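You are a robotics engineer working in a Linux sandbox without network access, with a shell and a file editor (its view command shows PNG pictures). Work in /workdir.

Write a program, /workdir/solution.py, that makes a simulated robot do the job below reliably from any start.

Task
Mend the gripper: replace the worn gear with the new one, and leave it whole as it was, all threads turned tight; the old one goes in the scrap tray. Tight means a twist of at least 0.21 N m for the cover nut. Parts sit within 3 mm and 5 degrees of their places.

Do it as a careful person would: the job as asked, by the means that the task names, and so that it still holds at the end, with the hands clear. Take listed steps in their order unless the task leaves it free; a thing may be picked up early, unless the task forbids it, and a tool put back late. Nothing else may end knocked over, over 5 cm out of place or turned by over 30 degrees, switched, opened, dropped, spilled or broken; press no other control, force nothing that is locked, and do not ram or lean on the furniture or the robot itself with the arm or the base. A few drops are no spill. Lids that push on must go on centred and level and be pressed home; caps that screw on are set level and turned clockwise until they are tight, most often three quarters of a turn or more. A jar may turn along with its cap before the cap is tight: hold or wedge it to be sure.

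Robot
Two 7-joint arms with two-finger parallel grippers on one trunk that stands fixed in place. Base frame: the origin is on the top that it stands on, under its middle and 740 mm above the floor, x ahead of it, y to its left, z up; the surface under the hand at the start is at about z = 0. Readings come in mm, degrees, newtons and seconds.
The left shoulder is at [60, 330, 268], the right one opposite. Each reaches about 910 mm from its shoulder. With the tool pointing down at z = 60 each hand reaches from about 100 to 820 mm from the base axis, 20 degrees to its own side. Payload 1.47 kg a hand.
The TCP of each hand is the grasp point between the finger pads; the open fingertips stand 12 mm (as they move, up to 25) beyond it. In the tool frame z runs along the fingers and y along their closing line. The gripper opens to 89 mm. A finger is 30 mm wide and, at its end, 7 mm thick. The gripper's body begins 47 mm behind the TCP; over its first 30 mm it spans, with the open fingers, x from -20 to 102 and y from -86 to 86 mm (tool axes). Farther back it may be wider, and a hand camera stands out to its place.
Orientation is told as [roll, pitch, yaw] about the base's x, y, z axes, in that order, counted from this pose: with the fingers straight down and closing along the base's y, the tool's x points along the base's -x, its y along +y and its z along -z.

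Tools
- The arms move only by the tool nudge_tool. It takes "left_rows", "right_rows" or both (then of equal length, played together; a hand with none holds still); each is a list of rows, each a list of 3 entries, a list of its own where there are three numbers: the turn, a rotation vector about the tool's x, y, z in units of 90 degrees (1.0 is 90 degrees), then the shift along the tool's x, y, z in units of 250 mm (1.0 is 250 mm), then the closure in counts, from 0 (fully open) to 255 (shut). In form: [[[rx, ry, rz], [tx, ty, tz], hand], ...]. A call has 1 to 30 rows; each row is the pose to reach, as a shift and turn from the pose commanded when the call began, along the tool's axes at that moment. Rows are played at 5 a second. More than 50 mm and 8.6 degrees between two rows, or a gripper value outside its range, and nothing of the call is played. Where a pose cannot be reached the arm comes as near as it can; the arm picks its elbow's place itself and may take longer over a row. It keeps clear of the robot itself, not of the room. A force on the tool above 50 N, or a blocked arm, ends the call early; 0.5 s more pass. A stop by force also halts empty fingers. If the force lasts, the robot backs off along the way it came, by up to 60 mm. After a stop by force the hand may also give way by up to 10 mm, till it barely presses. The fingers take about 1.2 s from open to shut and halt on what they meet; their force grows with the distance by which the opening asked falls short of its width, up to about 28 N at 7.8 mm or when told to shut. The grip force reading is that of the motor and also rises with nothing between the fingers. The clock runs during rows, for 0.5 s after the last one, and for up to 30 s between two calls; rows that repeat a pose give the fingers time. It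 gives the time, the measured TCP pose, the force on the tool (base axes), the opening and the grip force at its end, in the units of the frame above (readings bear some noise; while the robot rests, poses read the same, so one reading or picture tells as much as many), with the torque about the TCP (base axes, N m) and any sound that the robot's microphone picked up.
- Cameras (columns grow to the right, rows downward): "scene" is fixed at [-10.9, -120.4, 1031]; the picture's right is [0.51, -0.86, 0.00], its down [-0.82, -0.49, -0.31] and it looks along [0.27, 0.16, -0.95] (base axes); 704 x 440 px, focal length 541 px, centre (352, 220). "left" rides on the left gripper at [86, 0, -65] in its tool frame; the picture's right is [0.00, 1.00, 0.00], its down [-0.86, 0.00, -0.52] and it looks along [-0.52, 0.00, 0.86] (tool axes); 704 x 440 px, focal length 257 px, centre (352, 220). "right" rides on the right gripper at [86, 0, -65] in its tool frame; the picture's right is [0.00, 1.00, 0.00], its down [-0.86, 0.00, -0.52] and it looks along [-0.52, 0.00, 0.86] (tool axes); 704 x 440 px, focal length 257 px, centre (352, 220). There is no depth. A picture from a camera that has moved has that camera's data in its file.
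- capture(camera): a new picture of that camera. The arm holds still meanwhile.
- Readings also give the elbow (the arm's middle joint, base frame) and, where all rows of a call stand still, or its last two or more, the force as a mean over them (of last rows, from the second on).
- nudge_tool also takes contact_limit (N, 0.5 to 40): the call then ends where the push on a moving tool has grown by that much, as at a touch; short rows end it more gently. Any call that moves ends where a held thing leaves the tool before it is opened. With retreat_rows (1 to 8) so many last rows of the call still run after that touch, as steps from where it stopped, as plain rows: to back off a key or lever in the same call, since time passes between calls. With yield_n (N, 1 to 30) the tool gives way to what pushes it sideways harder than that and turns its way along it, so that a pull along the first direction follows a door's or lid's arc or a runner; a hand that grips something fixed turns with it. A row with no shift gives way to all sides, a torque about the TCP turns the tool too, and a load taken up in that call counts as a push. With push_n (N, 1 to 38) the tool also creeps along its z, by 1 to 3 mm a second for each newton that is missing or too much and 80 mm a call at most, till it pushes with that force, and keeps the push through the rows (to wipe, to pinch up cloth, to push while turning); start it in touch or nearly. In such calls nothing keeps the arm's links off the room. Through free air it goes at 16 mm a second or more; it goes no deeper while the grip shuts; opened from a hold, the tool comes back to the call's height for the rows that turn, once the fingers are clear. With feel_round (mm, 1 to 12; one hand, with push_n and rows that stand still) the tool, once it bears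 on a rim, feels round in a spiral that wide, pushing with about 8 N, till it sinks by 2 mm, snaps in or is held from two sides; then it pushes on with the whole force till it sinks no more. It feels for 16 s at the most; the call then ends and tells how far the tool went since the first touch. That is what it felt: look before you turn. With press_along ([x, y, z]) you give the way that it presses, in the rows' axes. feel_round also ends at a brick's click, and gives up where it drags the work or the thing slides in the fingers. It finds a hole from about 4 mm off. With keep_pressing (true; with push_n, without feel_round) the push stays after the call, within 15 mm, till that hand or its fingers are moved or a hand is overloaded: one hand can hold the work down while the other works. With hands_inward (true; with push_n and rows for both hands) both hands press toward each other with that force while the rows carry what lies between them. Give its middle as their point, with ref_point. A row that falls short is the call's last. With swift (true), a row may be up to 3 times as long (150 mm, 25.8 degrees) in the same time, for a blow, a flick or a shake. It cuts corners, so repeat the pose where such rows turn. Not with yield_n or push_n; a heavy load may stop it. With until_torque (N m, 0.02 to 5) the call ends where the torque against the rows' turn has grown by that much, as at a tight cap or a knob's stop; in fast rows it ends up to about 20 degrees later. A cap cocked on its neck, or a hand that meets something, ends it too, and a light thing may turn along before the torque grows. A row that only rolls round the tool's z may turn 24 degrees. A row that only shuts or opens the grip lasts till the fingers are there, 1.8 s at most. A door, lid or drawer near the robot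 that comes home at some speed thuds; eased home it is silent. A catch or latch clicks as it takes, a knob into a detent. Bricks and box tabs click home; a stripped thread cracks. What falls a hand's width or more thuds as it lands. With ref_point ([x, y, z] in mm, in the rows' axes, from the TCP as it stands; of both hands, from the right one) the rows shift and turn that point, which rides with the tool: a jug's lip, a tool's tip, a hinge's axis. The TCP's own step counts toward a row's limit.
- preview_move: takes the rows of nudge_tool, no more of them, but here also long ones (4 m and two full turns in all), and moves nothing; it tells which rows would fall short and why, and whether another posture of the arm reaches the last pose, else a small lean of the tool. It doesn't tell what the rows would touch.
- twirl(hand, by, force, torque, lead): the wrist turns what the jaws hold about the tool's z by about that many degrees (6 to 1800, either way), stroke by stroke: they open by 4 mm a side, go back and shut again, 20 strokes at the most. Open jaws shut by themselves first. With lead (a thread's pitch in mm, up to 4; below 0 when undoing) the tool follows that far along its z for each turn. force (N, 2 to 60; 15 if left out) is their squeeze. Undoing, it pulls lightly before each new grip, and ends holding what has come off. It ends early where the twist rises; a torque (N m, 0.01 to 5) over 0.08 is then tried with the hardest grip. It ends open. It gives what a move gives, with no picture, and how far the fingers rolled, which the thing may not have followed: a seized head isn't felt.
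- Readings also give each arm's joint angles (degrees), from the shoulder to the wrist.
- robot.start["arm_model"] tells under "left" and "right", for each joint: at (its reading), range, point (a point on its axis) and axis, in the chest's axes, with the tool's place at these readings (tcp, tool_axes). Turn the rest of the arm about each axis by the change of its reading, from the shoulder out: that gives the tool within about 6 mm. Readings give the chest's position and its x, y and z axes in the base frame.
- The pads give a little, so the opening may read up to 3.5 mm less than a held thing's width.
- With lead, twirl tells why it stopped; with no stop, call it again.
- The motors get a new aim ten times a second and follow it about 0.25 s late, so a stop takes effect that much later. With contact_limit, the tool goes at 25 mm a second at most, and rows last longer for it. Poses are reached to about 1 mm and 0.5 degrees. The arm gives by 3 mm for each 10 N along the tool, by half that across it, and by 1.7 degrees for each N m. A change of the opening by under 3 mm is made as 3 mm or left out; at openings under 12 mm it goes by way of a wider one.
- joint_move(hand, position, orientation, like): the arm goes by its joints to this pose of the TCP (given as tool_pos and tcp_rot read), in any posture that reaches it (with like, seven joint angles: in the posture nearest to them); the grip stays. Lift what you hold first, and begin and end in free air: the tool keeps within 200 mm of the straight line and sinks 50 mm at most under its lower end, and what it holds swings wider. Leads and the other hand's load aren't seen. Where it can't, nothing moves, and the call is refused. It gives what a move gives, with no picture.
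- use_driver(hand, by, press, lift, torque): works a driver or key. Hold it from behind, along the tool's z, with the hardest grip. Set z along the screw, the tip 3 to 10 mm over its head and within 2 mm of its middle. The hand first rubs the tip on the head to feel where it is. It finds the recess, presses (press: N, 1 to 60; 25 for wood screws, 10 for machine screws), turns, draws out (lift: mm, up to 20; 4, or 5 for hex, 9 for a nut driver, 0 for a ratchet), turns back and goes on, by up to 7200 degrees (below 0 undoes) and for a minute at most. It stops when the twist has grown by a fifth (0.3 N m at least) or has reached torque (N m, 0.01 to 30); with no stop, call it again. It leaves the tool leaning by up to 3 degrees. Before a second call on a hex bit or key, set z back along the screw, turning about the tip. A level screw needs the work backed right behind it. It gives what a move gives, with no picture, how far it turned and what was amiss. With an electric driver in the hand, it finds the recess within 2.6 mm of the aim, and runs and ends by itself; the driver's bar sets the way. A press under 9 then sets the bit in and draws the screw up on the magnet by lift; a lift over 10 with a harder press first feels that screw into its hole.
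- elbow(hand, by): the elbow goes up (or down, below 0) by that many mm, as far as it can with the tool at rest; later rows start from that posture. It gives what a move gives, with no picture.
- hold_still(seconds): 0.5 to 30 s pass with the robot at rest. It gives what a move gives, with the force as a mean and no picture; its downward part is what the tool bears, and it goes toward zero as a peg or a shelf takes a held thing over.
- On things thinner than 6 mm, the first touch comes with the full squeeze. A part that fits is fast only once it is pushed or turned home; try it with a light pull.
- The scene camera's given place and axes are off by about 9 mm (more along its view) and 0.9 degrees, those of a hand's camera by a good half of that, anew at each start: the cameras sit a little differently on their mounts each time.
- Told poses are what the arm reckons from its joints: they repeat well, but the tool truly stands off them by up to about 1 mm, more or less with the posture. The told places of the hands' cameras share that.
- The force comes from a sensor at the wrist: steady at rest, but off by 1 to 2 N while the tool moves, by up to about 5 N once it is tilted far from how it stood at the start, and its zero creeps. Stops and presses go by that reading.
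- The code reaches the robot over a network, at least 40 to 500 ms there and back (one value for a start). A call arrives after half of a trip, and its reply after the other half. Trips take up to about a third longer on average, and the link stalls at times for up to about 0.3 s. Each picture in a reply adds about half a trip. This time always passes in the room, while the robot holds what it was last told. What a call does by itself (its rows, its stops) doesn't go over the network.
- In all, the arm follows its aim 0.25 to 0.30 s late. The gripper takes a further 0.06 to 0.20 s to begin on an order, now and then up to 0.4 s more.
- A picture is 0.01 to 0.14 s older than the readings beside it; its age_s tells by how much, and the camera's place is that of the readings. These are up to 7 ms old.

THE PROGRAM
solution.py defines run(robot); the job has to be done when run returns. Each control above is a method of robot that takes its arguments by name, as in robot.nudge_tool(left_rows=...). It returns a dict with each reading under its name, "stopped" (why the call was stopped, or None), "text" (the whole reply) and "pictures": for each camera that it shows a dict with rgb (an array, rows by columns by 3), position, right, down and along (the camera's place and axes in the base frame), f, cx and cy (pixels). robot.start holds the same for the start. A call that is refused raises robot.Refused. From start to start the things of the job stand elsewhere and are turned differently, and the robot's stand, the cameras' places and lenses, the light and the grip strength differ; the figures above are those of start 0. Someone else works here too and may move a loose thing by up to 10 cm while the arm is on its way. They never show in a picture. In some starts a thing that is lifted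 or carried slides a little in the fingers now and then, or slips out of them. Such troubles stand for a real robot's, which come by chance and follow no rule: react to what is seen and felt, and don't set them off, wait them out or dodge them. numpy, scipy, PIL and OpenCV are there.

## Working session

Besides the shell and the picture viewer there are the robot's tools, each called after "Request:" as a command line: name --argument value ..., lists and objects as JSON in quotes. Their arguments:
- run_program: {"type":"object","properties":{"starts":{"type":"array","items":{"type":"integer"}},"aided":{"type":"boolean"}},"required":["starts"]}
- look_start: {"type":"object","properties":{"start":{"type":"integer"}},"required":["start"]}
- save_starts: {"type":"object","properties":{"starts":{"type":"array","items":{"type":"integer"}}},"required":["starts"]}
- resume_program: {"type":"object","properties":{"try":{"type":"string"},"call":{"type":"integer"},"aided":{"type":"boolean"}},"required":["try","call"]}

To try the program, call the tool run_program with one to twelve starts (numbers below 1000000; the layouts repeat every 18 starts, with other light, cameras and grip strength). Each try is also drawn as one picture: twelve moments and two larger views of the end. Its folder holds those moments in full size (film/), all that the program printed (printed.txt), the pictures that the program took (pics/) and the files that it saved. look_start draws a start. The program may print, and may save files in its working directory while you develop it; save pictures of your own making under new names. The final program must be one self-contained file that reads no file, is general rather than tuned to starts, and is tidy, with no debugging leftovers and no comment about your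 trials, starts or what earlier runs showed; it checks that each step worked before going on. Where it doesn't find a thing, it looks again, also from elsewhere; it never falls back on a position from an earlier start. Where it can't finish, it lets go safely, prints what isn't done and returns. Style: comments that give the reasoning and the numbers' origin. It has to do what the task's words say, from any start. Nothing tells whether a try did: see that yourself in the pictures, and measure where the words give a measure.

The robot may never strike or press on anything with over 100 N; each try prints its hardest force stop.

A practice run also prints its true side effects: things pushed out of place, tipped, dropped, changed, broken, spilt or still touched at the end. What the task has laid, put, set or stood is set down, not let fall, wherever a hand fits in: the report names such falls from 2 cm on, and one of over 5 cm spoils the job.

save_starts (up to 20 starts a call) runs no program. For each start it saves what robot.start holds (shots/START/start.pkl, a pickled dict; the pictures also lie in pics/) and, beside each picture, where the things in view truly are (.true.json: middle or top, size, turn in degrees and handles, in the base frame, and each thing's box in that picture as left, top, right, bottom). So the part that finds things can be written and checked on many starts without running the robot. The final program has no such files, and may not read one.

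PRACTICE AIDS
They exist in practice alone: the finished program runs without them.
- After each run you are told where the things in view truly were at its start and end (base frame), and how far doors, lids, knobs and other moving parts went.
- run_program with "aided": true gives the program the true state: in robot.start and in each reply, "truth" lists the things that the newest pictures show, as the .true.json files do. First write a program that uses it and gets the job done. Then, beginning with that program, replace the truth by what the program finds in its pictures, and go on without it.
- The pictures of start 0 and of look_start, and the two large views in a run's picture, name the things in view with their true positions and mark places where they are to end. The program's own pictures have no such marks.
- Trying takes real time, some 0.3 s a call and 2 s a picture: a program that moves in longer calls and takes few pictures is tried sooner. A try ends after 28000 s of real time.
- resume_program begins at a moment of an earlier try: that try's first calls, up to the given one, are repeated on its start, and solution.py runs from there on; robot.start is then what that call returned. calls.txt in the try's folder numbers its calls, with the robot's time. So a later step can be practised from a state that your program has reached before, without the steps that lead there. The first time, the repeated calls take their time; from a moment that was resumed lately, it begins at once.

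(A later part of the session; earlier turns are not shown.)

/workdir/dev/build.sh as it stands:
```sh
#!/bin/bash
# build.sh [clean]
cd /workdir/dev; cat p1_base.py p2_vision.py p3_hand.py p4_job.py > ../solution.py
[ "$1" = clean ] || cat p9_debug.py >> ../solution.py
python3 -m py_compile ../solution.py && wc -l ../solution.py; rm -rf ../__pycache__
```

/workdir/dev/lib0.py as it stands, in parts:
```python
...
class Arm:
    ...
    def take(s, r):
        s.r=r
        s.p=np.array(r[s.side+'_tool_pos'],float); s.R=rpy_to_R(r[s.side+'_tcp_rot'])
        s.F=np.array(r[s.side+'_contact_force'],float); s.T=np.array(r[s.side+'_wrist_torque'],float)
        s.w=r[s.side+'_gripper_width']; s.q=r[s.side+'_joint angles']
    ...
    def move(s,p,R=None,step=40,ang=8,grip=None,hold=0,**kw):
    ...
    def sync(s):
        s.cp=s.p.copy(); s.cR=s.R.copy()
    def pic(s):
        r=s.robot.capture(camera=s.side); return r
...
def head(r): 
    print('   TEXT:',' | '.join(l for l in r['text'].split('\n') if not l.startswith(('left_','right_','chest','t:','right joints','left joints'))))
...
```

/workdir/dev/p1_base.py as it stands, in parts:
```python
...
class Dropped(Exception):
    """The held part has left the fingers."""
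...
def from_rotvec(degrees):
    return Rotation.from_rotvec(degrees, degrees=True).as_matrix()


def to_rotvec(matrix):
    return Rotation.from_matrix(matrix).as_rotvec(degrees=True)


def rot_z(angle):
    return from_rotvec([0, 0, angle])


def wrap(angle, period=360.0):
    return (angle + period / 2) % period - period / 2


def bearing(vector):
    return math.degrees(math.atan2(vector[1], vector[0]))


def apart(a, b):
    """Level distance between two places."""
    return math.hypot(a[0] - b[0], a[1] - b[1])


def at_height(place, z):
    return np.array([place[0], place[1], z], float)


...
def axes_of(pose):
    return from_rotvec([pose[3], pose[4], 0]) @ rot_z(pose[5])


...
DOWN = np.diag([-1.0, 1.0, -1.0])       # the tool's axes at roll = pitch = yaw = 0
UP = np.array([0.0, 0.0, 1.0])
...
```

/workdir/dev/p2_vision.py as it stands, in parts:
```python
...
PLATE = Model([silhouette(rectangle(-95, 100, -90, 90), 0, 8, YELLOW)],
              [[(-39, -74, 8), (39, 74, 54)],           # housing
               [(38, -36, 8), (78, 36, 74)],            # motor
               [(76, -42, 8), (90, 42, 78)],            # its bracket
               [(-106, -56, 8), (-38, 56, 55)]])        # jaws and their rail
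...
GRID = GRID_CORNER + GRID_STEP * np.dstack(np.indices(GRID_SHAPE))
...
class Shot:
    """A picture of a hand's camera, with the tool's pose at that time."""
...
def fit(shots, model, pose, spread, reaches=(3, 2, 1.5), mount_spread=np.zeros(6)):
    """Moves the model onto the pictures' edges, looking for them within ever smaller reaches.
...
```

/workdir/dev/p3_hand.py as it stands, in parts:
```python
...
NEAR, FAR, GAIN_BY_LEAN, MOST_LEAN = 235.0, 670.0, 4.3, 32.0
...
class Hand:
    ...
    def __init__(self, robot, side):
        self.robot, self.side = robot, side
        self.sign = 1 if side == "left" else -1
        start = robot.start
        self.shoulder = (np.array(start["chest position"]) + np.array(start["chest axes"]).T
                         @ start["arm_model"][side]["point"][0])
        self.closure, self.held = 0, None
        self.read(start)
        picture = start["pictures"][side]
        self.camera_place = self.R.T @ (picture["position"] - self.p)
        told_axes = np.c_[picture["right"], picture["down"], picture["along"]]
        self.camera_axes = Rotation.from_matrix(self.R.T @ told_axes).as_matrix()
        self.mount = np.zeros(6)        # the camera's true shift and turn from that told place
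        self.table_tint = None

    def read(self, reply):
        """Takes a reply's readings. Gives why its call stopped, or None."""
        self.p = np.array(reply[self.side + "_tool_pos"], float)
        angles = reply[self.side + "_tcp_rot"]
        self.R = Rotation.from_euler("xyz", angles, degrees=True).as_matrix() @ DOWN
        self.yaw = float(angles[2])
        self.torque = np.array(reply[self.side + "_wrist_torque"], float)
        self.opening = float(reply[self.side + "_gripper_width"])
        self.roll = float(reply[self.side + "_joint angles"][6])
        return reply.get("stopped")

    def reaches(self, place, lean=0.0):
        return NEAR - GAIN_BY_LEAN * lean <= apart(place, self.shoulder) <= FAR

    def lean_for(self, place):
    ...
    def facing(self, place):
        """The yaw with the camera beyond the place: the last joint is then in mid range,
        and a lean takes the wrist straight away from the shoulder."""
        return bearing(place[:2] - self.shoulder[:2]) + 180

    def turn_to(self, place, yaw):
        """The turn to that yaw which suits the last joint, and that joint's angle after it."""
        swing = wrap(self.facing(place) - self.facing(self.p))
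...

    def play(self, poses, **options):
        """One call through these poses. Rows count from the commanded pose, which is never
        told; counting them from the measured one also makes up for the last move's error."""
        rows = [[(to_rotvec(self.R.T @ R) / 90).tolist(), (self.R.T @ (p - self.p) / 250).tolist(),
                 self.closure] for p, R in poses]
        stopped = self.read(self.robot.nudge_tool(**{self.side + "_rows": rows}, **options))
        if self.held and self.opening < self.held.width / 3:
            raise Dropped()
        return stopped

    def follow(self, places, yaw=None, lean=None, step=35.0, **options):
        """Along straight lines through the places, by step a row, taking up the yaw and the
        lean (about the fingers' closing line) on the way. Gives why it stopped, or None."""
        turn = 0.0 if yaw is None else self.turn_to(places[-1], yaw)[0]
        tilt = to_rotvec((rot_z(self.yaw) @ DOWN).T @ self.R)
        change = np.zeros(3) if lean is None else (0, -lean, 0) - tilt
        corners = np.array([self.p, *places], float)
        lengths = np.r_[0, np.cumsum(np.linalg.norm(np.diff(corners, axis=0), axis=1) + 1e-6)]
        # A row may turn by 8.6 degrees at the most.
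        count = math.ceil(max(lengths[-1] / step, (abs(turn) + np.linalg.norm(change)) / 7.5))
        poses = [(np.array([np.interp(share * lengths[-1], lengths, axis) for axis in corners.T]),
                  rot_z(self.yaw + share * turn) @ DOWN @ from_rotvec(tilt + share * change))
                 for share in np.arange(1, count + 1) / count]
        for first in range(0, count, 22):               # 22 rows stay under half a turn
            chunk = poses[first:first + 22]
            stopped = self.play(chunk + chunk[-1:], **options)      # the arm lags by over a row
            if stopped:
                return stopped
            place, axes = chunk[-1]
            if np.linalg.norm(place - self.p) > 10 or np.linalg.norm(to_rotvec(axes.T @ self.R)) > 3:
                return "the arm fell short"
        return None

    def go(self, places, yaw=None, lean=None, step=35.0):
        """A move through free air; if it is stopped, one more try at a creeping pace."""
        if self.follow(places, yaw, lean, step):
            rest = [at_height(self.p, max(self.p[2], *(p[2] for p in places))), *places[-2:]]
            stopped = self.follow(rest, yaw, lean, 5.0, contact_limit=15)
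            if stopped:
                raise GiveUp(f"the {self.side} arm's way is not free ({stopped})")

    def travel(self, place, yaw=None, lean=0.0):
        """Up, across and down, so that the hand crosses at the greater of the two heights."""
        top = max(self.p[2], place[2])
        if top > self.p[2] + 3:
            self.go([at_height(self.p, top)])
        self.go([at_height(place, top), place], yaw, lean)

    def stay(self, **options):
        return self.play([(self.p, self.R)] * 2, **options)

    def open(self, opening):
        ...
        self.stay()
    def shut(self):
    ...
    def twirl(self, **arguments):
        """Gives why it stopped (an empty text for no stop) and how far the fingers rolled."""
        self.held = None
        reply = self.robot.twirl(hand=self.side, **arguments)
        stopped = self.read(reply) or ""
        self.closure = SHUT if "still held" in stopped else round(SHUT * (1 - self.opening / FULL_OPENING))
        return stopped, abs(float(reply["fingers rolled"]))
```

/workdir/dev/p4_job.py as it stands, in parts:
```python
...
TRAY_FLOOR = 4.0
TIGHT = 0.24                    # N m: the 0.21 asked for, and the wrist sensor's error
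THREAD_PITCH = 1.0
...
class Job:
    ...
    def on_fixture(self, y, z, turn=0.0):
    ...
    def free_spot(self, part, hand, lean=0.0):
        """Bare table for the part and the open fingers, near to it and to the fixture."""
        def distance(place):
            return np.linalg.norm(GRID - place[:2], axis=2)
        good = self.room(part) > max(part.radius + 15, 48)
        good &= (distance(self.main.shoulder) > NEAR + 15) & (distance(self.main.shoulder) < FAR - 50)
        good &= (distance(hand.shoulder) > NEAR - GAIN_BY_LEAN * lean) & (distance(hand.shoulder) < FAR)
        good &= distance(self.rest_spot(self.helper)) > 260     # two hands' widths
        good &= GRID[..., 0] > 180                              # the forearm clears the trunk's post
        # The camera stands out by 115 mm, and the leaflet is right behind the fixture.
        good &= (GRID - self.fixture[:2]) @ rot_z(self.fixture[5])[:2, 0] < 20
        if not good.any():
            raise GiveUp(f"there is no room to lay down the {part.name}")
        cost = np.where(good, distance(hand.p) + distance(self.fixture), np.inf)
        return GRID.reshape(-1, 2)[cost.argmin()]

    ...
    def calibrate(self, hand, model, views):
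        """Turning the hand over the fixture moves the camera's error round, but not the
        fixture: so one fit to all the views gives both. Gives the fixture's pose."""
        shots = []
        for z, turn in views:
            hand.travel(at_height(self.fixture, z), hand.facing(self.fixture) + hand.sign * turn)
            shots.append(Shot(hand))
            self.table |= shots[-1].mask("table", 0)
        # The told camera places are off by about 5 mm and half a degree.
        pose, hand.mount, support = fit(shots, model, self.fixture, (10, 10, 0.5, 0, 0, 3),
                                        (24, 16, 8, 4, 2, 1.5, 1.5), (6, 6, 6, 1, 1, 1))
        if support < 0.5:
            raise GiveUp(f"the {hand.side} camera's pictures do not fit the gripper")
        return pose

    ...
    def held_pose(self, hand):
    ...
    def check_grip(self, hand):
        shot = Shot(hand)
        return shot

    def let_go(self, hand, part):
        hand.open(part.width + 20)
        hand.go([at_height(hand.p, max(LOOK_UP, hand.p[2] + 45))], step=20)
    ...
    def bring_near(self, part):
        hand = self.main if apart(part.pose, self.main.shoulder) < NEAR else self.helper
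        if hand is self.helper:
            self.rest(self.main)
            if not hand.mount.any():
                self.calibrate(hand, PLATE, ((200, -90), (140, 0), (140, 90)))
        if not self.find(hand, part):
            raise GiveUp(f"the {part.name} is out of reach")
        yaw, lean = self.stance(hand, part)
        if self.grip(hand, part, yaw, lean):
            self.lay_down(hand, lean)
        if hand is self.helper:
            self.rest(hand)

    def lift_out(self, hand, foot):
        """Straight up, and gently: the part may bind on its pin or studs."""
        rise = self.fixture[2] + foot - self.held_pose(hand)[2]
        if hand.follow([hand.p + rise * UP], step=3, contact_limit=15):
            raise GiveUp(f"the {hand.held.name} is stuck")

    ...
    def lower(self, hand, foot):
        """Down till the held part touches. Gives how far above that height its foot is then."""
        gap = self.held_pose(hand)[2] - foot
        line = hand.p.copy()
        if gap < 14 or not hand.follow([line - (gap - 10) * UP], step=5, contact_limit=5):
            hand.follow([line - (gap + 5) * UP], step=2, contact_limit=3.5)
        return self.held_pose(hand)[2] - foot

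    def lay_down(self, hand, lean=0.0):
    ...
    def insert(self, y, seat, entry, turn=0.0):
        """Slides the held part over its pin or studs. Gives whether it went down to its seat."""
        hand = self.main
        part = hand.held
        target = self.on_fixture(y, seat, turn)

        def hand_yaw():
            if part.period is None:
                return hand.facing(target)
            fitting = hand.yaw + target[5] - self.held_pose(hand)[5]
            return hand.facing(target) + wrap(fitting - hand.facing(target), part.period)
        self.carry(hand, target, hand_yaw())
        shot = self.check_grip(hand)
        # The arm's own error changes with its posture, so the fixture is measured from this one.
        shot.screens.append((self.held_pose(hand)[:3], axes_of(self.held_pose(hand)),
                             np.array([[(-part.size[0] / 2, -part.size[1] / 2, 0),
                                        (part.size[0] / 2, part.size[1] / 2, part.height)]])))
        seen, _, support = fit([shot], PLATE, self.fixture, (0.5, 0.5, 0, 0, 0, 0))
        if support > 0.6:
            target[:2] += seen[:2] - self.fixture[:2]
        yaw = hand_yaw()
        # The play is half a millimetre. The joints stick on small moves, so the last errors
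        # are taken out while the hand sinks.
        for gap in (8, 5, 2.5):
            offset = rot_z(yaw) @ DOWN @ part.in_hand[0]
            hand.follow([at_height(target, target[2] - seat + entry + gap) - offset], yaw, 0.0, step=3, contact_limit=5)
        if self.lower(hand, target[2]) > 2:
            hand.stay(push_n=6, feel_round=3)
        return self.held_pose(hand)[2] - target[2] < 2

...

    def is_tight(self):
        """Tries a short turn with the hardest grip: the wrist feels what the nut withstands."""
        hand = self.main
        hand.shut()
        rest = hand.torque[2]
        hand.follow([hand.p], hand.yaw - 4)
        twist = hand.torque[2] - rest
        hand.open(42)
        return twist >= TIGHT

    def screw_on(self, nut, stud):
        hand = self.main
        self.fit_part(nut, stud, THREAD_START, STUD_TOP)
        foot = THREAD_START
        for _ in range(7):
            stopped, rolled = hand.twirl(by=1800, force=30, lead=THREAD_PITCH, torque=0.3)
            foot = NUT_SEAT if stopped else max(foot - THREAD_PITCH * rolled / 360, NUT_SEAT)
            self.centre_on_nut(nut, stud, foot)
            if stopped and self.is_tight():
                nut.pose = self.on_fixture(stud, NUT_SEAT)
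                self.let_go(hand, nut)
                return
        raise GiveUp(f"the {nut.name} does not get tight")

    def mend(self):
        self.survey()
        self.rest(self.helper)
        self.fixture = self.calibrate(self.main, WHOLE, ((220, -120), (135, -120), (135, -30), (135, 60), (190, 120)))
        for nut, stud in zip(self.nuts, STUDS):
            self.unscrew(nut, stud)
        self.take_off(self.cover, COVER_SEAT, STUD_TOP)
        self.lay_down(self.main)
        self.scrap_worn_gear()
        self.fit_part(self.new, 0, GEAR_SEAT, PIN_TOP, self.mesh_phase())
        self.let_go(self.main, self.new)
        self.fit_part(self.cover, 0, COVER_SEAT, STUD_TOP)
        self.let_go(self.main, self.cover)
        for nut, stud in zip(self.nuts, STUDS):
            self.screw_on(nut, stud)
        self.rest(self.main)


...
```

View /workdir/runs/014_start0/film.png

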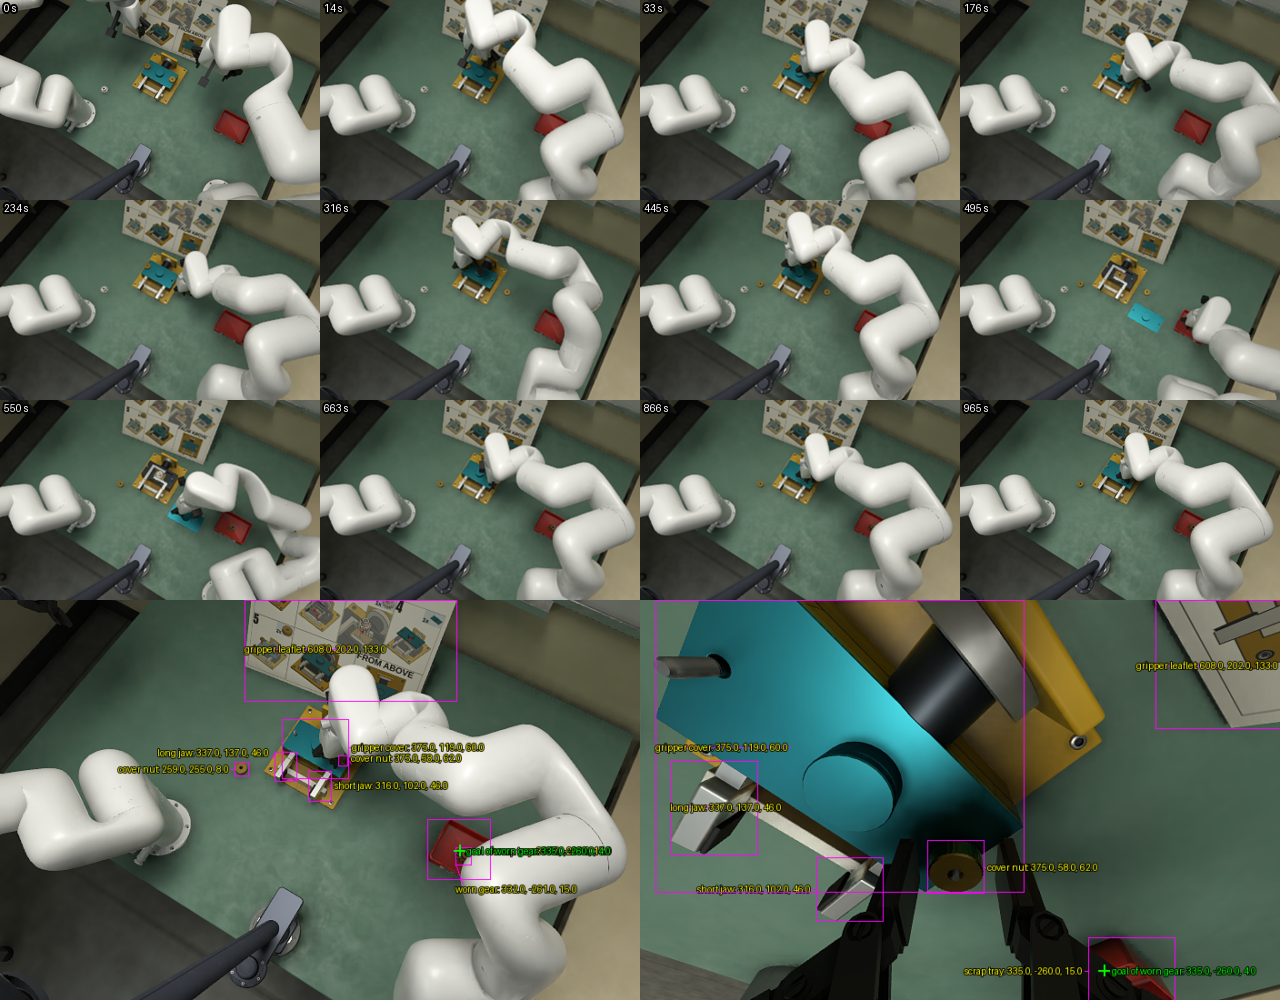

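```bash
cd /workdir && grep " \. " runs/014_start0/log.txt | sed -E 's/^ *([0-9]+) .* p (\[[^]]*\]) (\[[^]]*\]).* q (\[[^]]*\]).*/\1 \2 \3 \4/' | awk 'NR%2==1' | head -62 | cut -c1-110; cat dev/lib0.py > solution.py; cat >> solution.py <<'E'
def run(robot):
    A=Arm(robot,'right'); A.grip=135
    def nut():
        t=[t for t in A.pic()['truth'] if t['name']=='cover nut' and t['centre'][2]>30][0]; return t['yaw']
    print('yaw',nut())
    P=A.p.copy()
    for z,stepdeg in ((83.2,1.0),(81,1.0)):
        A.sync(); A.move([376,57.7,z],grip=135,hold=1); A.move(A.cp,grip=255,hold=1); print('grip',z,A.w,A.T[2])
        out=[]
        for k in range(8):
            A.move(A.cp,Rot.from_euler('z',-stepdeg,degrees=True).as_matrix()@A.cR,hold=1); out.append((A.r['right_tcp_rot'][2],float(A.T[2]),A.w))
        print(out); A.take(robot.hold_still(seconds=2)); print('after 2s',A.T[2],'yaw',nut())
        A.move(A.cp,grip=135,hold=1)
    for z in (83.2,81):
      for ang in (0.5,2,6):
        A.sync(); A.move([376,57.7,z],grip=135,hold=1); A.move(A.cp,grip=255,hold=1); y0=A.r['right_tcp_rot'][2]; t0=A.T[2]
        A.move(A.cp,Rot.from_euler('z',-12 if ang<1 else -24,degrees=True).as_matrix()@A.cR,ang=ang,until_torque=0.24)
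        print(z,ang,'turned',round(A.r['right_tcp_rot'][2]-y0,1),t0,A.T[2],A.w,(A.r['stopped'] or '')[:90],'yaw',nut())
        A.move(A.cp,grip=135,hold=1)
    r=robot.elbow(hand='right',by=300); A.take(r); print(A.q,r['right_elbow'],r['t']); head(r)
E
```

```text
1 [389.2, 250.4, 379.8] [0.0, -0.1, 0.0] [67, -35, -36, 116, -20, 94, -145]
3 [384.5, -78.9, 379.7] [0.0, -0.1, -0.2] [42, -12, -4, 105, -1, 87, -141]
7 [281.8, 517.0, 378.9] [0.1, 0.4, 90.2] [29, -53, -37, 121, -29, 104, -93]
10 [372.5, 120.6, 134.4] [0.1, 0.0, -4.8] [45, 21, 12, 106, -5, 53, -116]
14 [372.7, 119.9, 135.3] [0.0, 0.3, 175.4] [69, 21, -16, 106, 7, 53, 55]
17 [372.3, 120.9, 190.0] [0.0, 0.2, 115.3] [77, 18, -24, 102, 8, 62, 114]
20 [376.2, 57.1, 149.7] [0.0, -0.1, -129.2] [63, 11, -12, 117, 3, 52, -2]
22 [376.1, 58.2, 83.0] [0.0, -0.1, -129.2] [65, 18, -15, 120, 7, 42, -5]
24 [376.7, 57.6, 86.2] [0.0, 0.1, -129.0] [38, 17, 13, 120, -6, 43, 4]
26 [376.5, 58.3, 88.7] [-0.1, 0.1, -100.2] [28, 18, 24, 120, -10, 44, -22]
28 [375.0, 57.7, 93.6] [-0.1, -0.5, 61.1] [1, 26, 53, 120, -28, 47, -170]
31 [375.2, 57.3, 111.6] [-0.1, -0.5, 61.1] [-1, 24, 55, 119, -26, 49, -172]
33 [375.8, -19.8, 111.8] [0.1, 0.2, -135.8] [13, 5, 31, 132, -4, 43, 3]
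35 [376.1, -20.0, 27.9] [0.0, 0.2, -135.7] [17, 18, 26, 134, -16, 30, 12]
37 [375.4, -19.3, 115.2] [0.1, 0.2, -135.7] [14, 5, 31, 132, -4, 44, 3]
39 [375.0, 181.7, 149.3] [0.1, 0.0, -121.5] [33, 33, 33, 90, -20, 62, 12]
41 [375.4, 181.9, 113.2] [0.0, -0.2, -121.6] [34, 36, 31, 92, -21, 58, 13]
43 [375.8, 181.6, 87.1] [0.3, -0.2, 68.2] [18, 48, 53, 92, -42, 62, -166]
45 [375.7, 181.6, 85.8] [0.3, -0.2, -121.4] [43, 36, 18, 93, -14, 53, 8]
47 [375.4, 182.1, 88.3] [0.3, 0.0, -100.1] [42, 36, 21, 94, -15, 54, -12]
49 [375.9, 181.6, 94.8] [-0.1, 0.1, 58.3] [21, 45, 49, 91, -38, 62, -158]
52 [376.3, 181.8, 112.0] [-0.1, 0.1, 58.3] [20, 44, 50, 91, -36, 63, -158]
54 [260.2, 255.4, 112.5] [0.0, 0.0, -108.8] [55, 37, 21, 87, -15, 59, 9]
56 [260.5, 255.2, 28.1] [0.0, 0.0, -108.8] [56, 44, 19, 89, -17, 49, 10]
58 [260.5, 255.5, 115.0] [0.0, 0.0, -108.8] [55, 37, 21, 87, -15, 59, 8]
60 [376.0, 118.9, 144.4] [-0.1, -0.3, -125.4] [40, 21, 17, 105, -7, 55, 5]
62 [375.6, 119.3, 111.2] [0.1, 0.1, -124.9] [40, 23, 17, 108, -9, 50, 6]
64 [376.2, 120.4, 82.2] [0.1, 0.2, -125.3] [40, 26, 16, 108, -10, 46, 7]
67 [376.1, 120.1, 116.9] [0.1, 0.2, -125.3] [40, 23, 17, 107, -8, 51, 6]
69 [276.1, -69.9, 42.8] [-0.1, -0.1, -125.2] [33, -2, 18, 156, 2, 26, -6]
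71 [276.1, -69.6, 33.1] [-0.1, -0.1, -125.2] [33, 0, 18, 156, 0, 24, -5]
73 [276.0, -69.8, 133.4] [-0.1, -0.1, -125.2] [34, -18, 16, 151, 7, 46, -10]
75 [376.7, 119.6, 134.1] [-0.1, -0.2, -125.2] [38, 22, 19, 106, -9, 54, 6]
77 [376.0, 119.2, 75.8] [-0.1, 0.0, -125.2] [38, 27, 18, 109, -11, 46, 8]
80 [375.7, 119.4, 100.5] [0.1, 0.5, -125.2] [38, 24, 19, 108, -10, 48, 7]
82 [330.9, -252.8, 73.8] [0.1, 0.3, -163.8] [14, -20, 2, 166, 1, 34, -1]
84 [331.1, -253.3, 114.4] [0.2, -0.2, -164.3] [14, -27, 2, 163, 1, 45, 0]
87 [332.0, -261.7, 51.0] [0.0, 0.3, -166.0] [13, -15, 1, 167, 1, 27, 0]
89 [331.7, -261.2, 41.8] [0.0, 0.3, -166.0] [13, -13, 1, 168, 1, 25, 0]
91 [332.4, -261.3, 169.6] [0.0, 0.4, -166.0] [13, -35, 1, 158, 1, 57, 0]
94 [199.4, 304.6, 129.3] [0.0, -0.1, -109.4] [46, 54, 53, 72, -42, 74, 28]
97 [199.7, 304.3, 114.9] [0.1, 0.1, -102.8] [40, 96, 114, 71, -104, 110, 31]
99 [202.5, 305.0, 49.6] [-0.2, -0.2, -102.3] [38, 101, 110, 73, -106, 105, 30]
101 [203.2, 304.5, 114.3] [-0.2, -0.2, -102.4] [40, 95, 113, 70, -103, 110, 30]
104 [202.6, 305.0, 115.7] [0.2, 0.0, -58.0] [40, 94, 112, 71, -102, 109, -14]
106 [203.1, 304.7, 36.9] [-0.3, 0.1, -57.5] [38, 100, 107, 73, -105, 102, -15]
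109 [203.2, 304.4, 75.5] [-0.3, 0.1, -57.5] [38, 98, 109, 72, -103, 106, -15]
112 [375.6, 120.8, 104.0] [0.0, 0.2, -120.2] [-1, 100, 110, 102, -96, 111, 38]
114 [375.8, 120.6, 98.9] [0.2, -0.4, -120.2] [-1, 100, 109, 101, -96, 111, 38]
116 [375.4, 119.5, 75.9] [-0.3, 0.1, -119.9] [-3, 100, 105, 103, -96, 106, 37]
118 [375.3, 119.6, 120.9] [-0.2, 0.1, -119.8] [-1, 96, 109, 101, -92, 110, 38]
121 [275.3, -70.3, 115.4] [-0.1, -0.2, -130.0] [-38, 99, 110, 145, -79, 108, 57]
123 [274.5, -70.0, 31.8] [0.2, 0.2, -129.6] [-43, 99, 93, 149, -92, 99, 55]
126 [274.1, -69.6, 69.7] [0.2, 0.2, -129.6] [-41, 98, 101, 148, -86, 102, 56]
129 [375.9, 119.7, 110.2] [0.0, -0.2, -129.6] [-4, 88, 101, 101, -86, 101, 47]
131 [375.9, 119.6, 105.7] [-0.2, 0.2, -129.6] [-4, 88, 101, 102, -86, 100, 48]
133 [375.5, 119.4, 90.2] [-0.2, 0.1, -129.6] [-4, 90, 100, 102, -88, 99, 48]
135 [375.4, 119.2, 80.6] [-0.5, 0.0, -127.5] [-5, 90, 98, 103, -87, 97, 45]
137 [376.2, -20.2, 115.9] [-0.1, -0.2, -165.7] [-30, 90, 104, 125, -81, 102, 81]
140 [376.1, -19.8, 57.8] [-0.1, 0.2, -165.6] [-32, 93, 97, 127, -88, 97, 81]
142 [375.5, -19.9, 28.3] [0.1, 0.0, -165.6] [-32, 95, 93, 128, -92, 95, 81]
145 [376.0, 58.4, 112.5] [0.3, 0.3, -129.3] [-16, 88, 102, 113, -84, 101, 47]
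```

Request:
resume_program --try "014_start0" --call 157 --aided true

```text
start 0: the program ran to its end; ended at 823 s after 58 calls; force stops 0; side effects: none; picture: runs/015_start0/film.png
truly, at the start (base frame, mm): short jaw middle [316.0, 102.0, 46.0], turned -90.0 degrees; long jaw middle [337.0, 137.0, 46.0], turned -90.0 degrees; new gear middle [202.0, 304.0, 11.0], turned -178.0 degrees; gripper cover middle [375.0, 120.0, 60.0], turned -90.0 degrees; cover nut middle [375.0, 182.0, 63.0], turned -90.0 degrees; cover nut middle [375.0, 58.0, 63.0], turned -90.0 degrees; grip scrap top [335.0, -260.0, 4.0], turned -90.0 degrees; gripper leaflet middle [608.0, 202.0, 133.0], turned -84.0 degrees; scrap tray middle [335.0, -260.0, 15.0], turned -90.0 degrees
truly, at the end (base frame, mm): short jaw middle [316.0, 102.0, 46.0], turned -90.0 degrees; long jaw middle [337.0, 137.0, 46.0], turned -90.0 degrees; gripper cover middle [375.0, 119.0, 60.0], turned -90.0 degrees; cover nut middle [259.0, 255.0, 8.0], turned 107.0 degrees; cover nut middle [375.0, 58.0, 62.0], turned -104.0 degrees; worn gear middle [332.0, -261.0, 15.0], turned -130.0 degrees; grip scrap top [335.0, -260.0, 4.0], turned -90.0 degrees; gripper leaflet middle [608.0, 202.0, 133.0], turned -84.0 degrees; scrap tray middle [335.0, -260.0, 15.0], turned -90.0 degrees
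yaw -100.0
grip 83.2 27.6 0.0
[(-130.3, -0.04, 27.2), (-131.1, -0.04, 27.2), (-132.4, -0.01, 27.2), (-133.6, -0.04, 26.7), (-134.2, -0.09, 26.7), (-135.2, 0.1, 26.7), (-136.0, 0.12, 26.7), (-136.7, 0.27, 26.5)]
after 2s 0.11 yaw -100.0
grip 81 26.7 0.14
[(-137.9, 0.29, 26.7), (-138.6, 0.43, 26.7), (-139.5, 0.31, 26.7), (-140.5, 0.39, 26.7), (-141.3, 0.5, 26.7), (-142.8, 0.39, 27.2), (-143.9, 0.29, 27.2), (-144.6, 0.38, 27.2)]
after 2s 0.17 yaw -103.0
83.2 0.5 turned -0.5 -0.01 -0.03 27.2 stopped in row 4 (right hand): the torque grew by the amount asked; the commanded pose is  yaw -103.0
83.2 2 turned -0.5 0.11 0.0 27.2 stopped in row 2 (right hand): the torque grew by the amount asked; the commanded pose is  yaw -103.0
83.2 6 turned -0.3 0.09 -0.01 27.2 stopped in row 2 (right hand): the torque grew by the amount asked; the commanded pose is  yaw -103.0
81 0.5 turned -0.2 0.03 0.02 27.2 stopped in row 3 (right hand): the torque grew by the amount asked; the commanded pose is  yaw -103.0
81 2 turned -0.5 0.06 -0.01 27.2 stopped in row 2 (right hand): the torque grew by the amount asked; the commanded pose is  yaw -103.0
81 6 turned -0.8 0.04 0.01 27.6 stopped in row 2 (right hand): the torque grew by the amount asked; the commanded pose is  yaw -104.0
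[30.3, 18.6, 21.3, 120.5, -9.8, 42.6, 25.1] [171.0, -243.0, 529.9] 822.6
   TEXT: right hand out of reach, approached as far as the arm can: row 1
```

```bash
cd /workdir && awk '$1>=96 && $1<=100' runs/014_start0/log.txt | grep " \. " | cut -c1-330; python3 - <<'E'
s=open('dev/p3_hand.py').read()
s=s.replace('''        self.read(start)
        picture''','''        self.read(start)
        self.aim_p, self.aim_R = self.p, self.R
        picture''')
s=s.replace('''        self.roll = float(reply[self.side + "_joint angles"][6])
''','''        joints = reply[self.side + "_joint angles"]
        self.swivel, self.roll = float(joints[2]), float(joints[6])
''')
s=s.replace('''        return NEAR - GAIN_BY_LEAN * lean <= apart(place, self.shoulder) <= FAR
''','''        """Also for an array of places. Near the other shoulder the arm would have to duck."""
        own, other = (np.linalg.norm(place[..., :2] - self.shoulder[:2] * (1, k), axis=-1) for k in (1, -1))
        return (own >= NEAR - GAIN_BY_LEAN * lean) & (own <= FAR) & (other >= 210)
''')
a=s.index('    def play('); b=s.index('    def go(')
s=s[:a]+'''    def play(self, poses, **options):
        """One call through these poses. Gives why it stopped, or None."""
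        rows = [[(to_rotvec(self.aim_R.T @ R) / 90).tolist(), (self.aim_R.T @ (p - self.aim_p) / 250).tolist(),
                 self.closure] for p, R in poses]
        stopped = self.read(self.robot.nudge_tool(**{self.side + "_rows": rows}, **options))
        # Rows count from the commanded pose, which is never told. The measured one is off it
        # by half a millimetre of stick and slip, so only a part of a small error is believed.
        place, axes = poses[-1]
        trust = 1.0 if stopped or np.linalg.norm(self.p - place) > 1.5 else 0.35
        self.aim_p = place + trust * (self.p - place)
        self.aim_R = axes @ from_rotvec(trust * to_rotvec(axes.T @ self.R))
        if self.held and self.opening < self.held.width / 3:
            raise Dropped()
        return stopped

    def follow(self, places, yaw=None, lean=None, step=35.0, **options):
        """Along straight lines through the places, by step a row, taking up the yaw and the
        lean (about the fingers' closing line) on the way. Gives why it stopped, or None."""
        first_yaw = bearing(self.aim_R[:, 1]) - 90
        turn = 0.0 if yaw is None else self.turn_to(places[-1], yaw)[0] + wrap(self.yaw - first_yaw)
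        tilt = to_rotvec((rot_z(first_yaw) @ DOWN).T @ self.aim_R)
        change = np.zeros(3) if lean is None else (0, -lean, 0) - tilt
        corners = np.array([self.aim_p, *places], float)
        lengths = np.r_[0, np.cumsum(np.linalg.norm(np.diff(corners, axis=0), axis=1) + 1e-6)]
        # A row may turn by 8.6 degrees at the most.
        count = math.ceil(max(lengths[-1] / step, (abs(turn) + np.linalg.norm(change)) / 7))
        poses = [(np.array([np.interp(share * lengths[-1], lengths, axis) for axis in corners.T]),
                  rot_z(first_yaw + share * turn) @ DOWN @ from_rotvec(tilt + share * change))
                 for share in np.arange(1, count + 1) / count]
        for first in range(0, count, 24):               # 24 rows stay under half a turn
            chunk = poses[first:first + 24]
            stopped = self.play(chunk + chunk[-1:], **options)      # the arm lags by over a row
            if stopped:
                return stopped
            place, axes = chunk[-1]
            if np.linalg.norm(place - self.p) > 10 or np.linalg.norm(to_rotvec(axes.T @ self.R)) > 1.5:
                return "the arm fell short"
        return None

    def shift(self, rise, **options):
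        """Straight up or down. Gives why it stopped, or None."""
        return self.follow([self.aim_p + rise * UP], **options)

    def use(self, control, **arguments):
        """Calls a control that moves the arm by itself."""
        reply = control(hand=self.side, **arguments)
        self.read(reply)
        self.aim_p, self.aim_R = self.p, self.R
        return reply

'''+s[b:]
s=s.replace('''        self.go([at_height(place, top), place], yaw, lean)
''','''        self.go([at_height(place, top), place], yaw, lean)
        if abs(self.swivel) > 70:       # an elbow that has sagged sideways could sweep the table
            self.use(self.robot.elbow, by=200)
''')
s=s.replace("return self.play([(self.p, self.R)] * 2, **options)","return self.play([(self.aim_p, self.aim_R)] * 2, **options)")
s=s.replace('''        reply = self.robot.twirl(hand=self.side, **arguments)
        stopped = self.read(reply) or ""
''','''        reply = self.use(self.robot.twirl, **arguments)
        stopped = reply["stopped"] or ""
''')
open('dev/p3_hand.py','w').write(s)

s=open('dev/p4_job.py').read()
s=s.replace('''        good &= (distance(self.main.shoulder) > NEAR + 15) & (distance(self.main.shoulder) < FAR - 50)
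        good &= (distance(hand.shoulder) > NEAR - GAIN_BY_LEAN * lean) & (distance(hand.shoulder) < FAR)
''','''        good &= hand.reaches(GRID, lean)
        good &= cv2.erode(np.uint8(self.main.reaches(GRID)), np.ones((21, 21), np.uint8)) > 0
''')
s=s.replace('''        for z, turn in views:
            hand.travel(at_height(self.fixture, z), hand.facing(self.fixture) + hand.sign * turn)
''','''        for y, z, turn in views:
            place = self.on_fixture(y, z)[:3]
            hand.travel(place, hand.facing(place) + hand.sign * turn)
''')
s=s.replace("((200, -90), (140, 0), (140, 90))","((0, 200, -90), (0, 140, 0), (0, 140, 90))")
s=s.replace("((220, -120), (135, -120), (135, -30), (135, 60), (190, 120))","((0, 220, -120), (-62, 125, -110), (62, 125, -30), (-90, 150, 30), (62, 150, 110), (0, 125, 70))")
s=s.replace('''        return {}''','')
s=s.replace('''        shot = Shot(hand)
        return shot
''','''        shot = Shot(hand)
        part = hand.held
        fit([shot], part.model, self.held_pose(hand), (3, 3, 2, 3, 3, 5 if part.period else 0), (4, 2, 1.5))
        return shot
''')
s=s.replace("if hand.follow([hand.p + rise * UP], step=3, contact_limit=15):","if hand.shift(rise, step=3, contact_limit=15):")
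s=s.replace('''        gap = self.held_pose(hand)[2] - foot
        line = hand.p.copy()
        if gap < 14 or not hand.follow([line - (gap - 10) * UP], step=5, contact_limit=5):
            hand.follow([line - (gap + 5) * UP], step=2, contact_limit=3.5)
        return self.held_pose(hand)[2] - foot
''','''        def gap():
            return self.held_pose(hand)[2] - foot
        if gap() < 26 or not hand.shift(10 - gap(), step=5, contact_limit=5):
            hand.shift(-5 - gap(), step=2, contact_limit=3.5)
        return gap()
''')
s=s.replace('''        seen, _, support = fit([shot], PLATE, self.fixture, (0.5, 0.5, 0, 0, 0, 0))
        if support > 0.6:
            target[:2] += seen[:2] - self.fixture[:2]
''','''        seen, _, support = fit([shot], PLATE, self.fixture, (0.5, 0.5, 0, 0, 0, 0.2))
        if support > 0.6:
            target[:2] = (seen[:3] + axes_of(seen) @ (0, y, 0))[:2]
''')
a=s.index('    def is_tight('); b=s.index('    def screw_on(')
s=s[:a]+'''    def is_tight(self):
        """Tries a short turn with the hardest grip: the wrist feels what the nut withstands."""
        hand = self.main
        hand.shut()
        stopped = hand.follow([hand.aim_p], hand.yaw - 14, until_torque=TIGHT)
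        hand.open(42)
        return "torque" in (stopped or "")

'''+s[b:]
s=s.replace("TIGHT = 0.24 ","TIGHT = 0.26 ")
s=s.replace('''            if stopped and self.is_tight():''','''            if self.is_tight() and stopped:''')
open('dev/p4_job.py','w').write(s)
E
dev/build.sh
```

```text
  97  510.1            . nudge r 2r  p [199.7, 304.3, 114.9] [0.1, 0.1, -102.8] w 38.4 F [1.3, 0.5, 0.0] Tz 0.01 q [40, 96, 114, 71, -104, 110, 31] 
  98  511.5            . nudge r 4r  p [202.4, 304.8, 67.1] [0.1, 0.1, -102.8] w 38.4 F [0.8, 0.4, 0.3] Tz 0.01 q [38, 99, 110, 73, -105, 106, 31] 
  99  513.1            . nudge r 8r {'contact_limit': 8} p [202.5, 305.0, 49.6] [-0.2, -0.2, -102.3] w 38.4 F [1.3, 0.6, 0.1] Tz 0.01 q [38, 101, 110, 73, -106, 105, 30] right hand out of reach, approached as far as the arm can: row 5 (row 5: the arm would meet the robot's body; short by 4.0 mm and 0.0 degrees)
 100  514.1            . nudge r 2r  p [202.5, 305.1, 49.8] [-0.3, -0.2, -102.3] w 38.4 F [1.2, 0.7, 0.2] Tz 0.01 q [38, 101, 110, 73, -106, 105, 30] 
1034 ../solution.py
```

Request:
run_program --starts '[0,1,2,13,16,17]' --aided true

```text
start 0: the program ran to its end; ended at 1165 s after 258 calls; force stops 0; side effects: none; picture: runs/016_start0/film.png
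truly, at the start (base frame, mm): short jaw middle [316.0, 102.0, 46.0], turned -90.0 degrees; long jaw middle [337.0, 137.0, 46.0], turned -90.0 degrees; new gear middle [202.0, 304.0, 11.0], turned -178.0 degrees; gripper cover middle [375.0, 120.0, 60.0], turned -90.0 degrees; cover nut middle [375.0, 182.0, 63.0], turned -90.0 degrees; cover nut middle [375.0, 58.0, 63.0], turned -90.0 degrees; grip scrap top [335.0, -260.0, 4.0], turned -90.0 degrees; gripper leaflet middle [608.0, 202.0, 133.0], turned -84.0 degrees; scrap tray middle [335.0, -260.0, 15.0], turned -90.0 degrees
truly, at the end (base frame, mm): short jaw middle [316.0, 102.0, 46.0], turned -90.0 degrees; long jaw middle [337.0, 137.0, 46.0], turned -90.0 degrees; new gear middle [375.0, 120.0, 50.0], turned 150.0 degrees; gripper cover middle [374.0, 119.0, 60.0], turned -90.0 degrees; cover nut middle [375.0, 182.0, 62.0], turned -80.0 degrees; cover nut middle [375.0, 58.0, 62.0], turned -97.0 degrees; worn gear middle [333.0, -261.0, 15.0], turned -131.0 degrees; grip scrap top [335.0, -260.0, 4.0], turned -90.0 degrees; scrap tray middle [335.0, -260.0, 15.0], turned -90.0 degrees
calls 258 t 1164.9

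start 1: the program ran to its end; ended at 447 s after 53 calls; force stops 0; side effects: none; picture: runs/016_start1/film.png
truly, at the start (base frame, mm): short jaw middle [292.0, -128.0, 46.0], turned -45.0 degrees; long jaw middle [282.0, -89.0, 46.0], turned -45.0 degrees; new gear middle [153.0, 227.0, 11.0], turned 8.0 degrees; gripper cover middle [322.0, -74.0, 60.0], turned -45.0 degrees; cover nut middle [278.0, -30.0, 63.0], turned -45.0 degrees; cover nut middle [366.0, -118.0, 63.0], turned -45.0 degrees; grip scrap top [562.0, -371.0, 4.0], turned -45.0 degrees; gripper leaflet middle [566.0, 13.0, 133.0], turned -58.0 degrees; scrap tray middle [562.0, -371.0, 15.0], turned -45.0 degrees
truly, at the end (base frame, mm): short jaw middle [292.0, -128.0, 46.0], turned -45.0 degrees; long jaw middle [282.0, -89.0, 46.0], turned -45.0 degrees; new gear middle [153.0, 227.0, 11.0], turned 8.0 degrees; gripper cover middle [322.0, -74.0, 60.0], turned -45.0 degrees; cover nut middle [227.0, 27.0, 8.0], turned -81.0 degrees; cover nut middle [420.0, -172.0, 8.0], turned -109.0 degrees; grip scrap top [562.0, -371.0, 4.0], turned -45.0 degrees; gripper leaflet middle [566.0, 13.0, 133.0], turned -58.0 degrees
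Not done: Dropped()
calls 53 t 447.2

start 2: the program ran to its end; ended at 501 s after 71 calls; force stops 0; side effects: grip cover is still touched; picture: runs/016_start2/film.png
truly, at the start (base frame, mm): short jaw middle [216.0, 102.0, 46.0], turned -90.0 degrees; long jaw middle [237.0, 137.0, 46.0], turned -90.0 degrees; new gear middle [285.0, 369.0, 11.0], turned 107.0 degrees; gripper cover middle [275.0, 120.0, 60.0], turned -90.0 degrees; cover nut middle [275.0, 182.0, 63.0], turned -90.0 degrees; cover nut middle [275.0, 58.0, 63.0], turned -90.0 degrees; grip scrap top [235.0, -260.0, 4.0], turned -90.0 degrees; gripper leaflet middle [512.0, 87.0, 133.0], turned -88.0 degrees
truly, at the end (base frame, mm): short jaw middle [216.0, 102.0, 46.0], turned -90.0 degrees; long jaw middle [237.0, 137.0, 46.0], turned -90.0 degrees; new gear middle [285.0, 369.0, 11.0], turned 107.0 degrees; gripper cover middle [275.0, 120.0, 85.0], turned -90.0 degrees; cover nut middle [213.0, -19.0, 8.0], turned 88.0 degrees; cover nut middle [275.0, -20.0, 8.0], turned 129.0 degrees; grip scrap top [235.0, -260.0, 4.0], turned -90.0 degrees; gripper leaflet middle [512.0, 87.0, 133.0], turned -88.0 degrees; scrap tray middle [235.0, -260.0, 15.0], turned -90.0 degrees
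Not done: GiveUp('there is no room to lay down the cover')
calls 71 t 501.1

start 13: the program ran to its end; ended at 498 s after 71 calls; force stops 0; side effects: grip cover is still touched; picture: runs/016_start13/film.png
truly, at the start (base frame, mm): short jaw middle [166.0, 153.0, 46.0], turned -90.0 degrees; long jaw middle [186.0, 187.0, 46.0], turned -90.0 degrees; new gear middle [218.0, 417.0, 11.0], turned 174.0 degrees; gripper cover middle [225.0, 170.0, 60.0], turned -90.0 degrees; cover nut middle [225.0, 232.0, 63.0], turned -90.0 degrees; cover nut middle [225.0, 108.0, 63.0], turned -90.0 degrees; grip scrap top [185.0, -210.0, 4.0], turned -90.0 degrees; gripper leaflet middle [440.0, 273.0, 133.0], turned -81.0 degrees
truly, at the end (base frame, mm): short jaw middle [166.0, 153.0, 46.0], turned -90.0 degrees; long jaw middle [186.0, 187.0, 46.0], turned -90.0 degrees; new gear middle [218.0, 417.0, 11.0], turned 174.0 degrees; gripper cover middle [225.0, 170.0, 85.0], turned -90.0 degrees; cover nut middle [184.0, -15.0, 8.0], turned 105.0 degrees; cover nut middle [224.0, 30.0, 8.0], turned -78.0 degrees; grip scrap top [185.0, -210.0, 4.0], turned -90.0 degrees; gripper leaflet middle [440.0, 273.0, 133.0], turned -81.0 degrees; scrap tray middle [185.0, -210.0, 15.0], turned -90.0 degrees
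Not done: GiveUp('there is no room to lay down the cover')
calls 71 t 498.2

start 16: the program ran to its end; ended at 1127 s after 228 calls; force stops 0; side effects: none; picture: runs/016_start16/film.png
truly, at the start (base frame, mm): short jaw middle [316.0, 103.0, 46.0], turned -90.0 degrees; long jaw middle [336.0, 137.0, 46.0], turned -90.0 degrees; new gear middle [446.0, 615.0, 11.0], turned -159.0 degrees; gripper cover middle [375.0, 120.0, 60.0], turned -90.0 degrees; cover nut middle [375.0, 182.0, 63.0], turned -90.0 degrees; cover nut middle [375.0, 58.0, 63.0], turned -90.0 degrees; grip scrap top [335.0, -260.0, 4.0], turned -90.0 degrees; gripper leaflet middle [609.0, 77.0, 133.0], turned -102.0 degrees; scrap tray middle [335.0, -260.0, 15.0], turned -90.0 degrees
truly, at the end (base frame, mm): short jaw middle [316.0, 102.0, 46.0], turned -90.0 degrees; long jaw middle [337.0, 138.0, 46.0], turned -90.0 degrees; new gear middle [375.0, 120.0, 50.0], turned 60.0 degrees; gripper cover middle [375.0, 121.0, 60.0], turned -90.0 degrees; cover nut middle [375.0, 182.0, 62.0], turned 97.0 degrees; cover nut middle [375.0, 58.0, 62.0], turned 112.0 degrees; worn gear middle [333.0, -262.0, 15.0], turned -131.0 degrees; grip scrap top [335.0, -260.0, 4.0], turned -90.0 degrees; scrap tray middle [335.0, -260.0, 15.0], turned -90.0 degrees
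calls 228 t 1127.0

start 17: the program ran to its end; ended at 582 s after 73 calls; force stops 0; side effects: grip cover is still touched; picture: runs/016_start17/film.png
truly, at the start (base frame, mm): short jaw middle [216.0, 102.0, 46.0], turned -90.0 degrees; long jaw middle [237.0, 137.0, 46.0], turned -90.0 degrees; new gear middle [208.0, 364.0, 11.0], turned -133.0 degrees; gripper cover middle [275.0, 120.0, 60.0], turned -90.0 degrees; cover nut middle [275.0, 182.0, 63.0], turned -90.0 degrees; cover nut middle [275.0, 58.0, 63.0], turned -90.0 degrees; grip scrap top [235.0, -260.0, 4.0], turned -90.0 degrees; gripper leaflet middle [544.0, -6.0, 133.0], turned -89.0 degrees
truly, at the end (base frame, mm): short jaw middle [216.0, 102.0, 46.0], turned -90.0 degrees; long jaw middle [237.0, 137.0, 46.0], turned -90.0 degrees; new gear middle [208.0, 364.0, 11.0], turned -133.0 degrees; gripper cover middle [275.0, 119.0, 85.0], turned -90.0 degrees; cover nut middle [214.0, -21.0, 8.0], turned -7.0 degrees; cover nut middle [276.0, -19.0, 8.0], turned 128.0 degrees; grip scrap top [235.0, -260.0, 4.0], turned -90.0 degrees; gripper leaflet middle [544.0, -6.0, 133.0], turned -89.0 degrees; scrap tray middle [235.0, -260.0, 15.0], turned -90.0 degrees
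Not done: GiveUp('there is no room to lay down the cover')
calls 73 t 581.9
```

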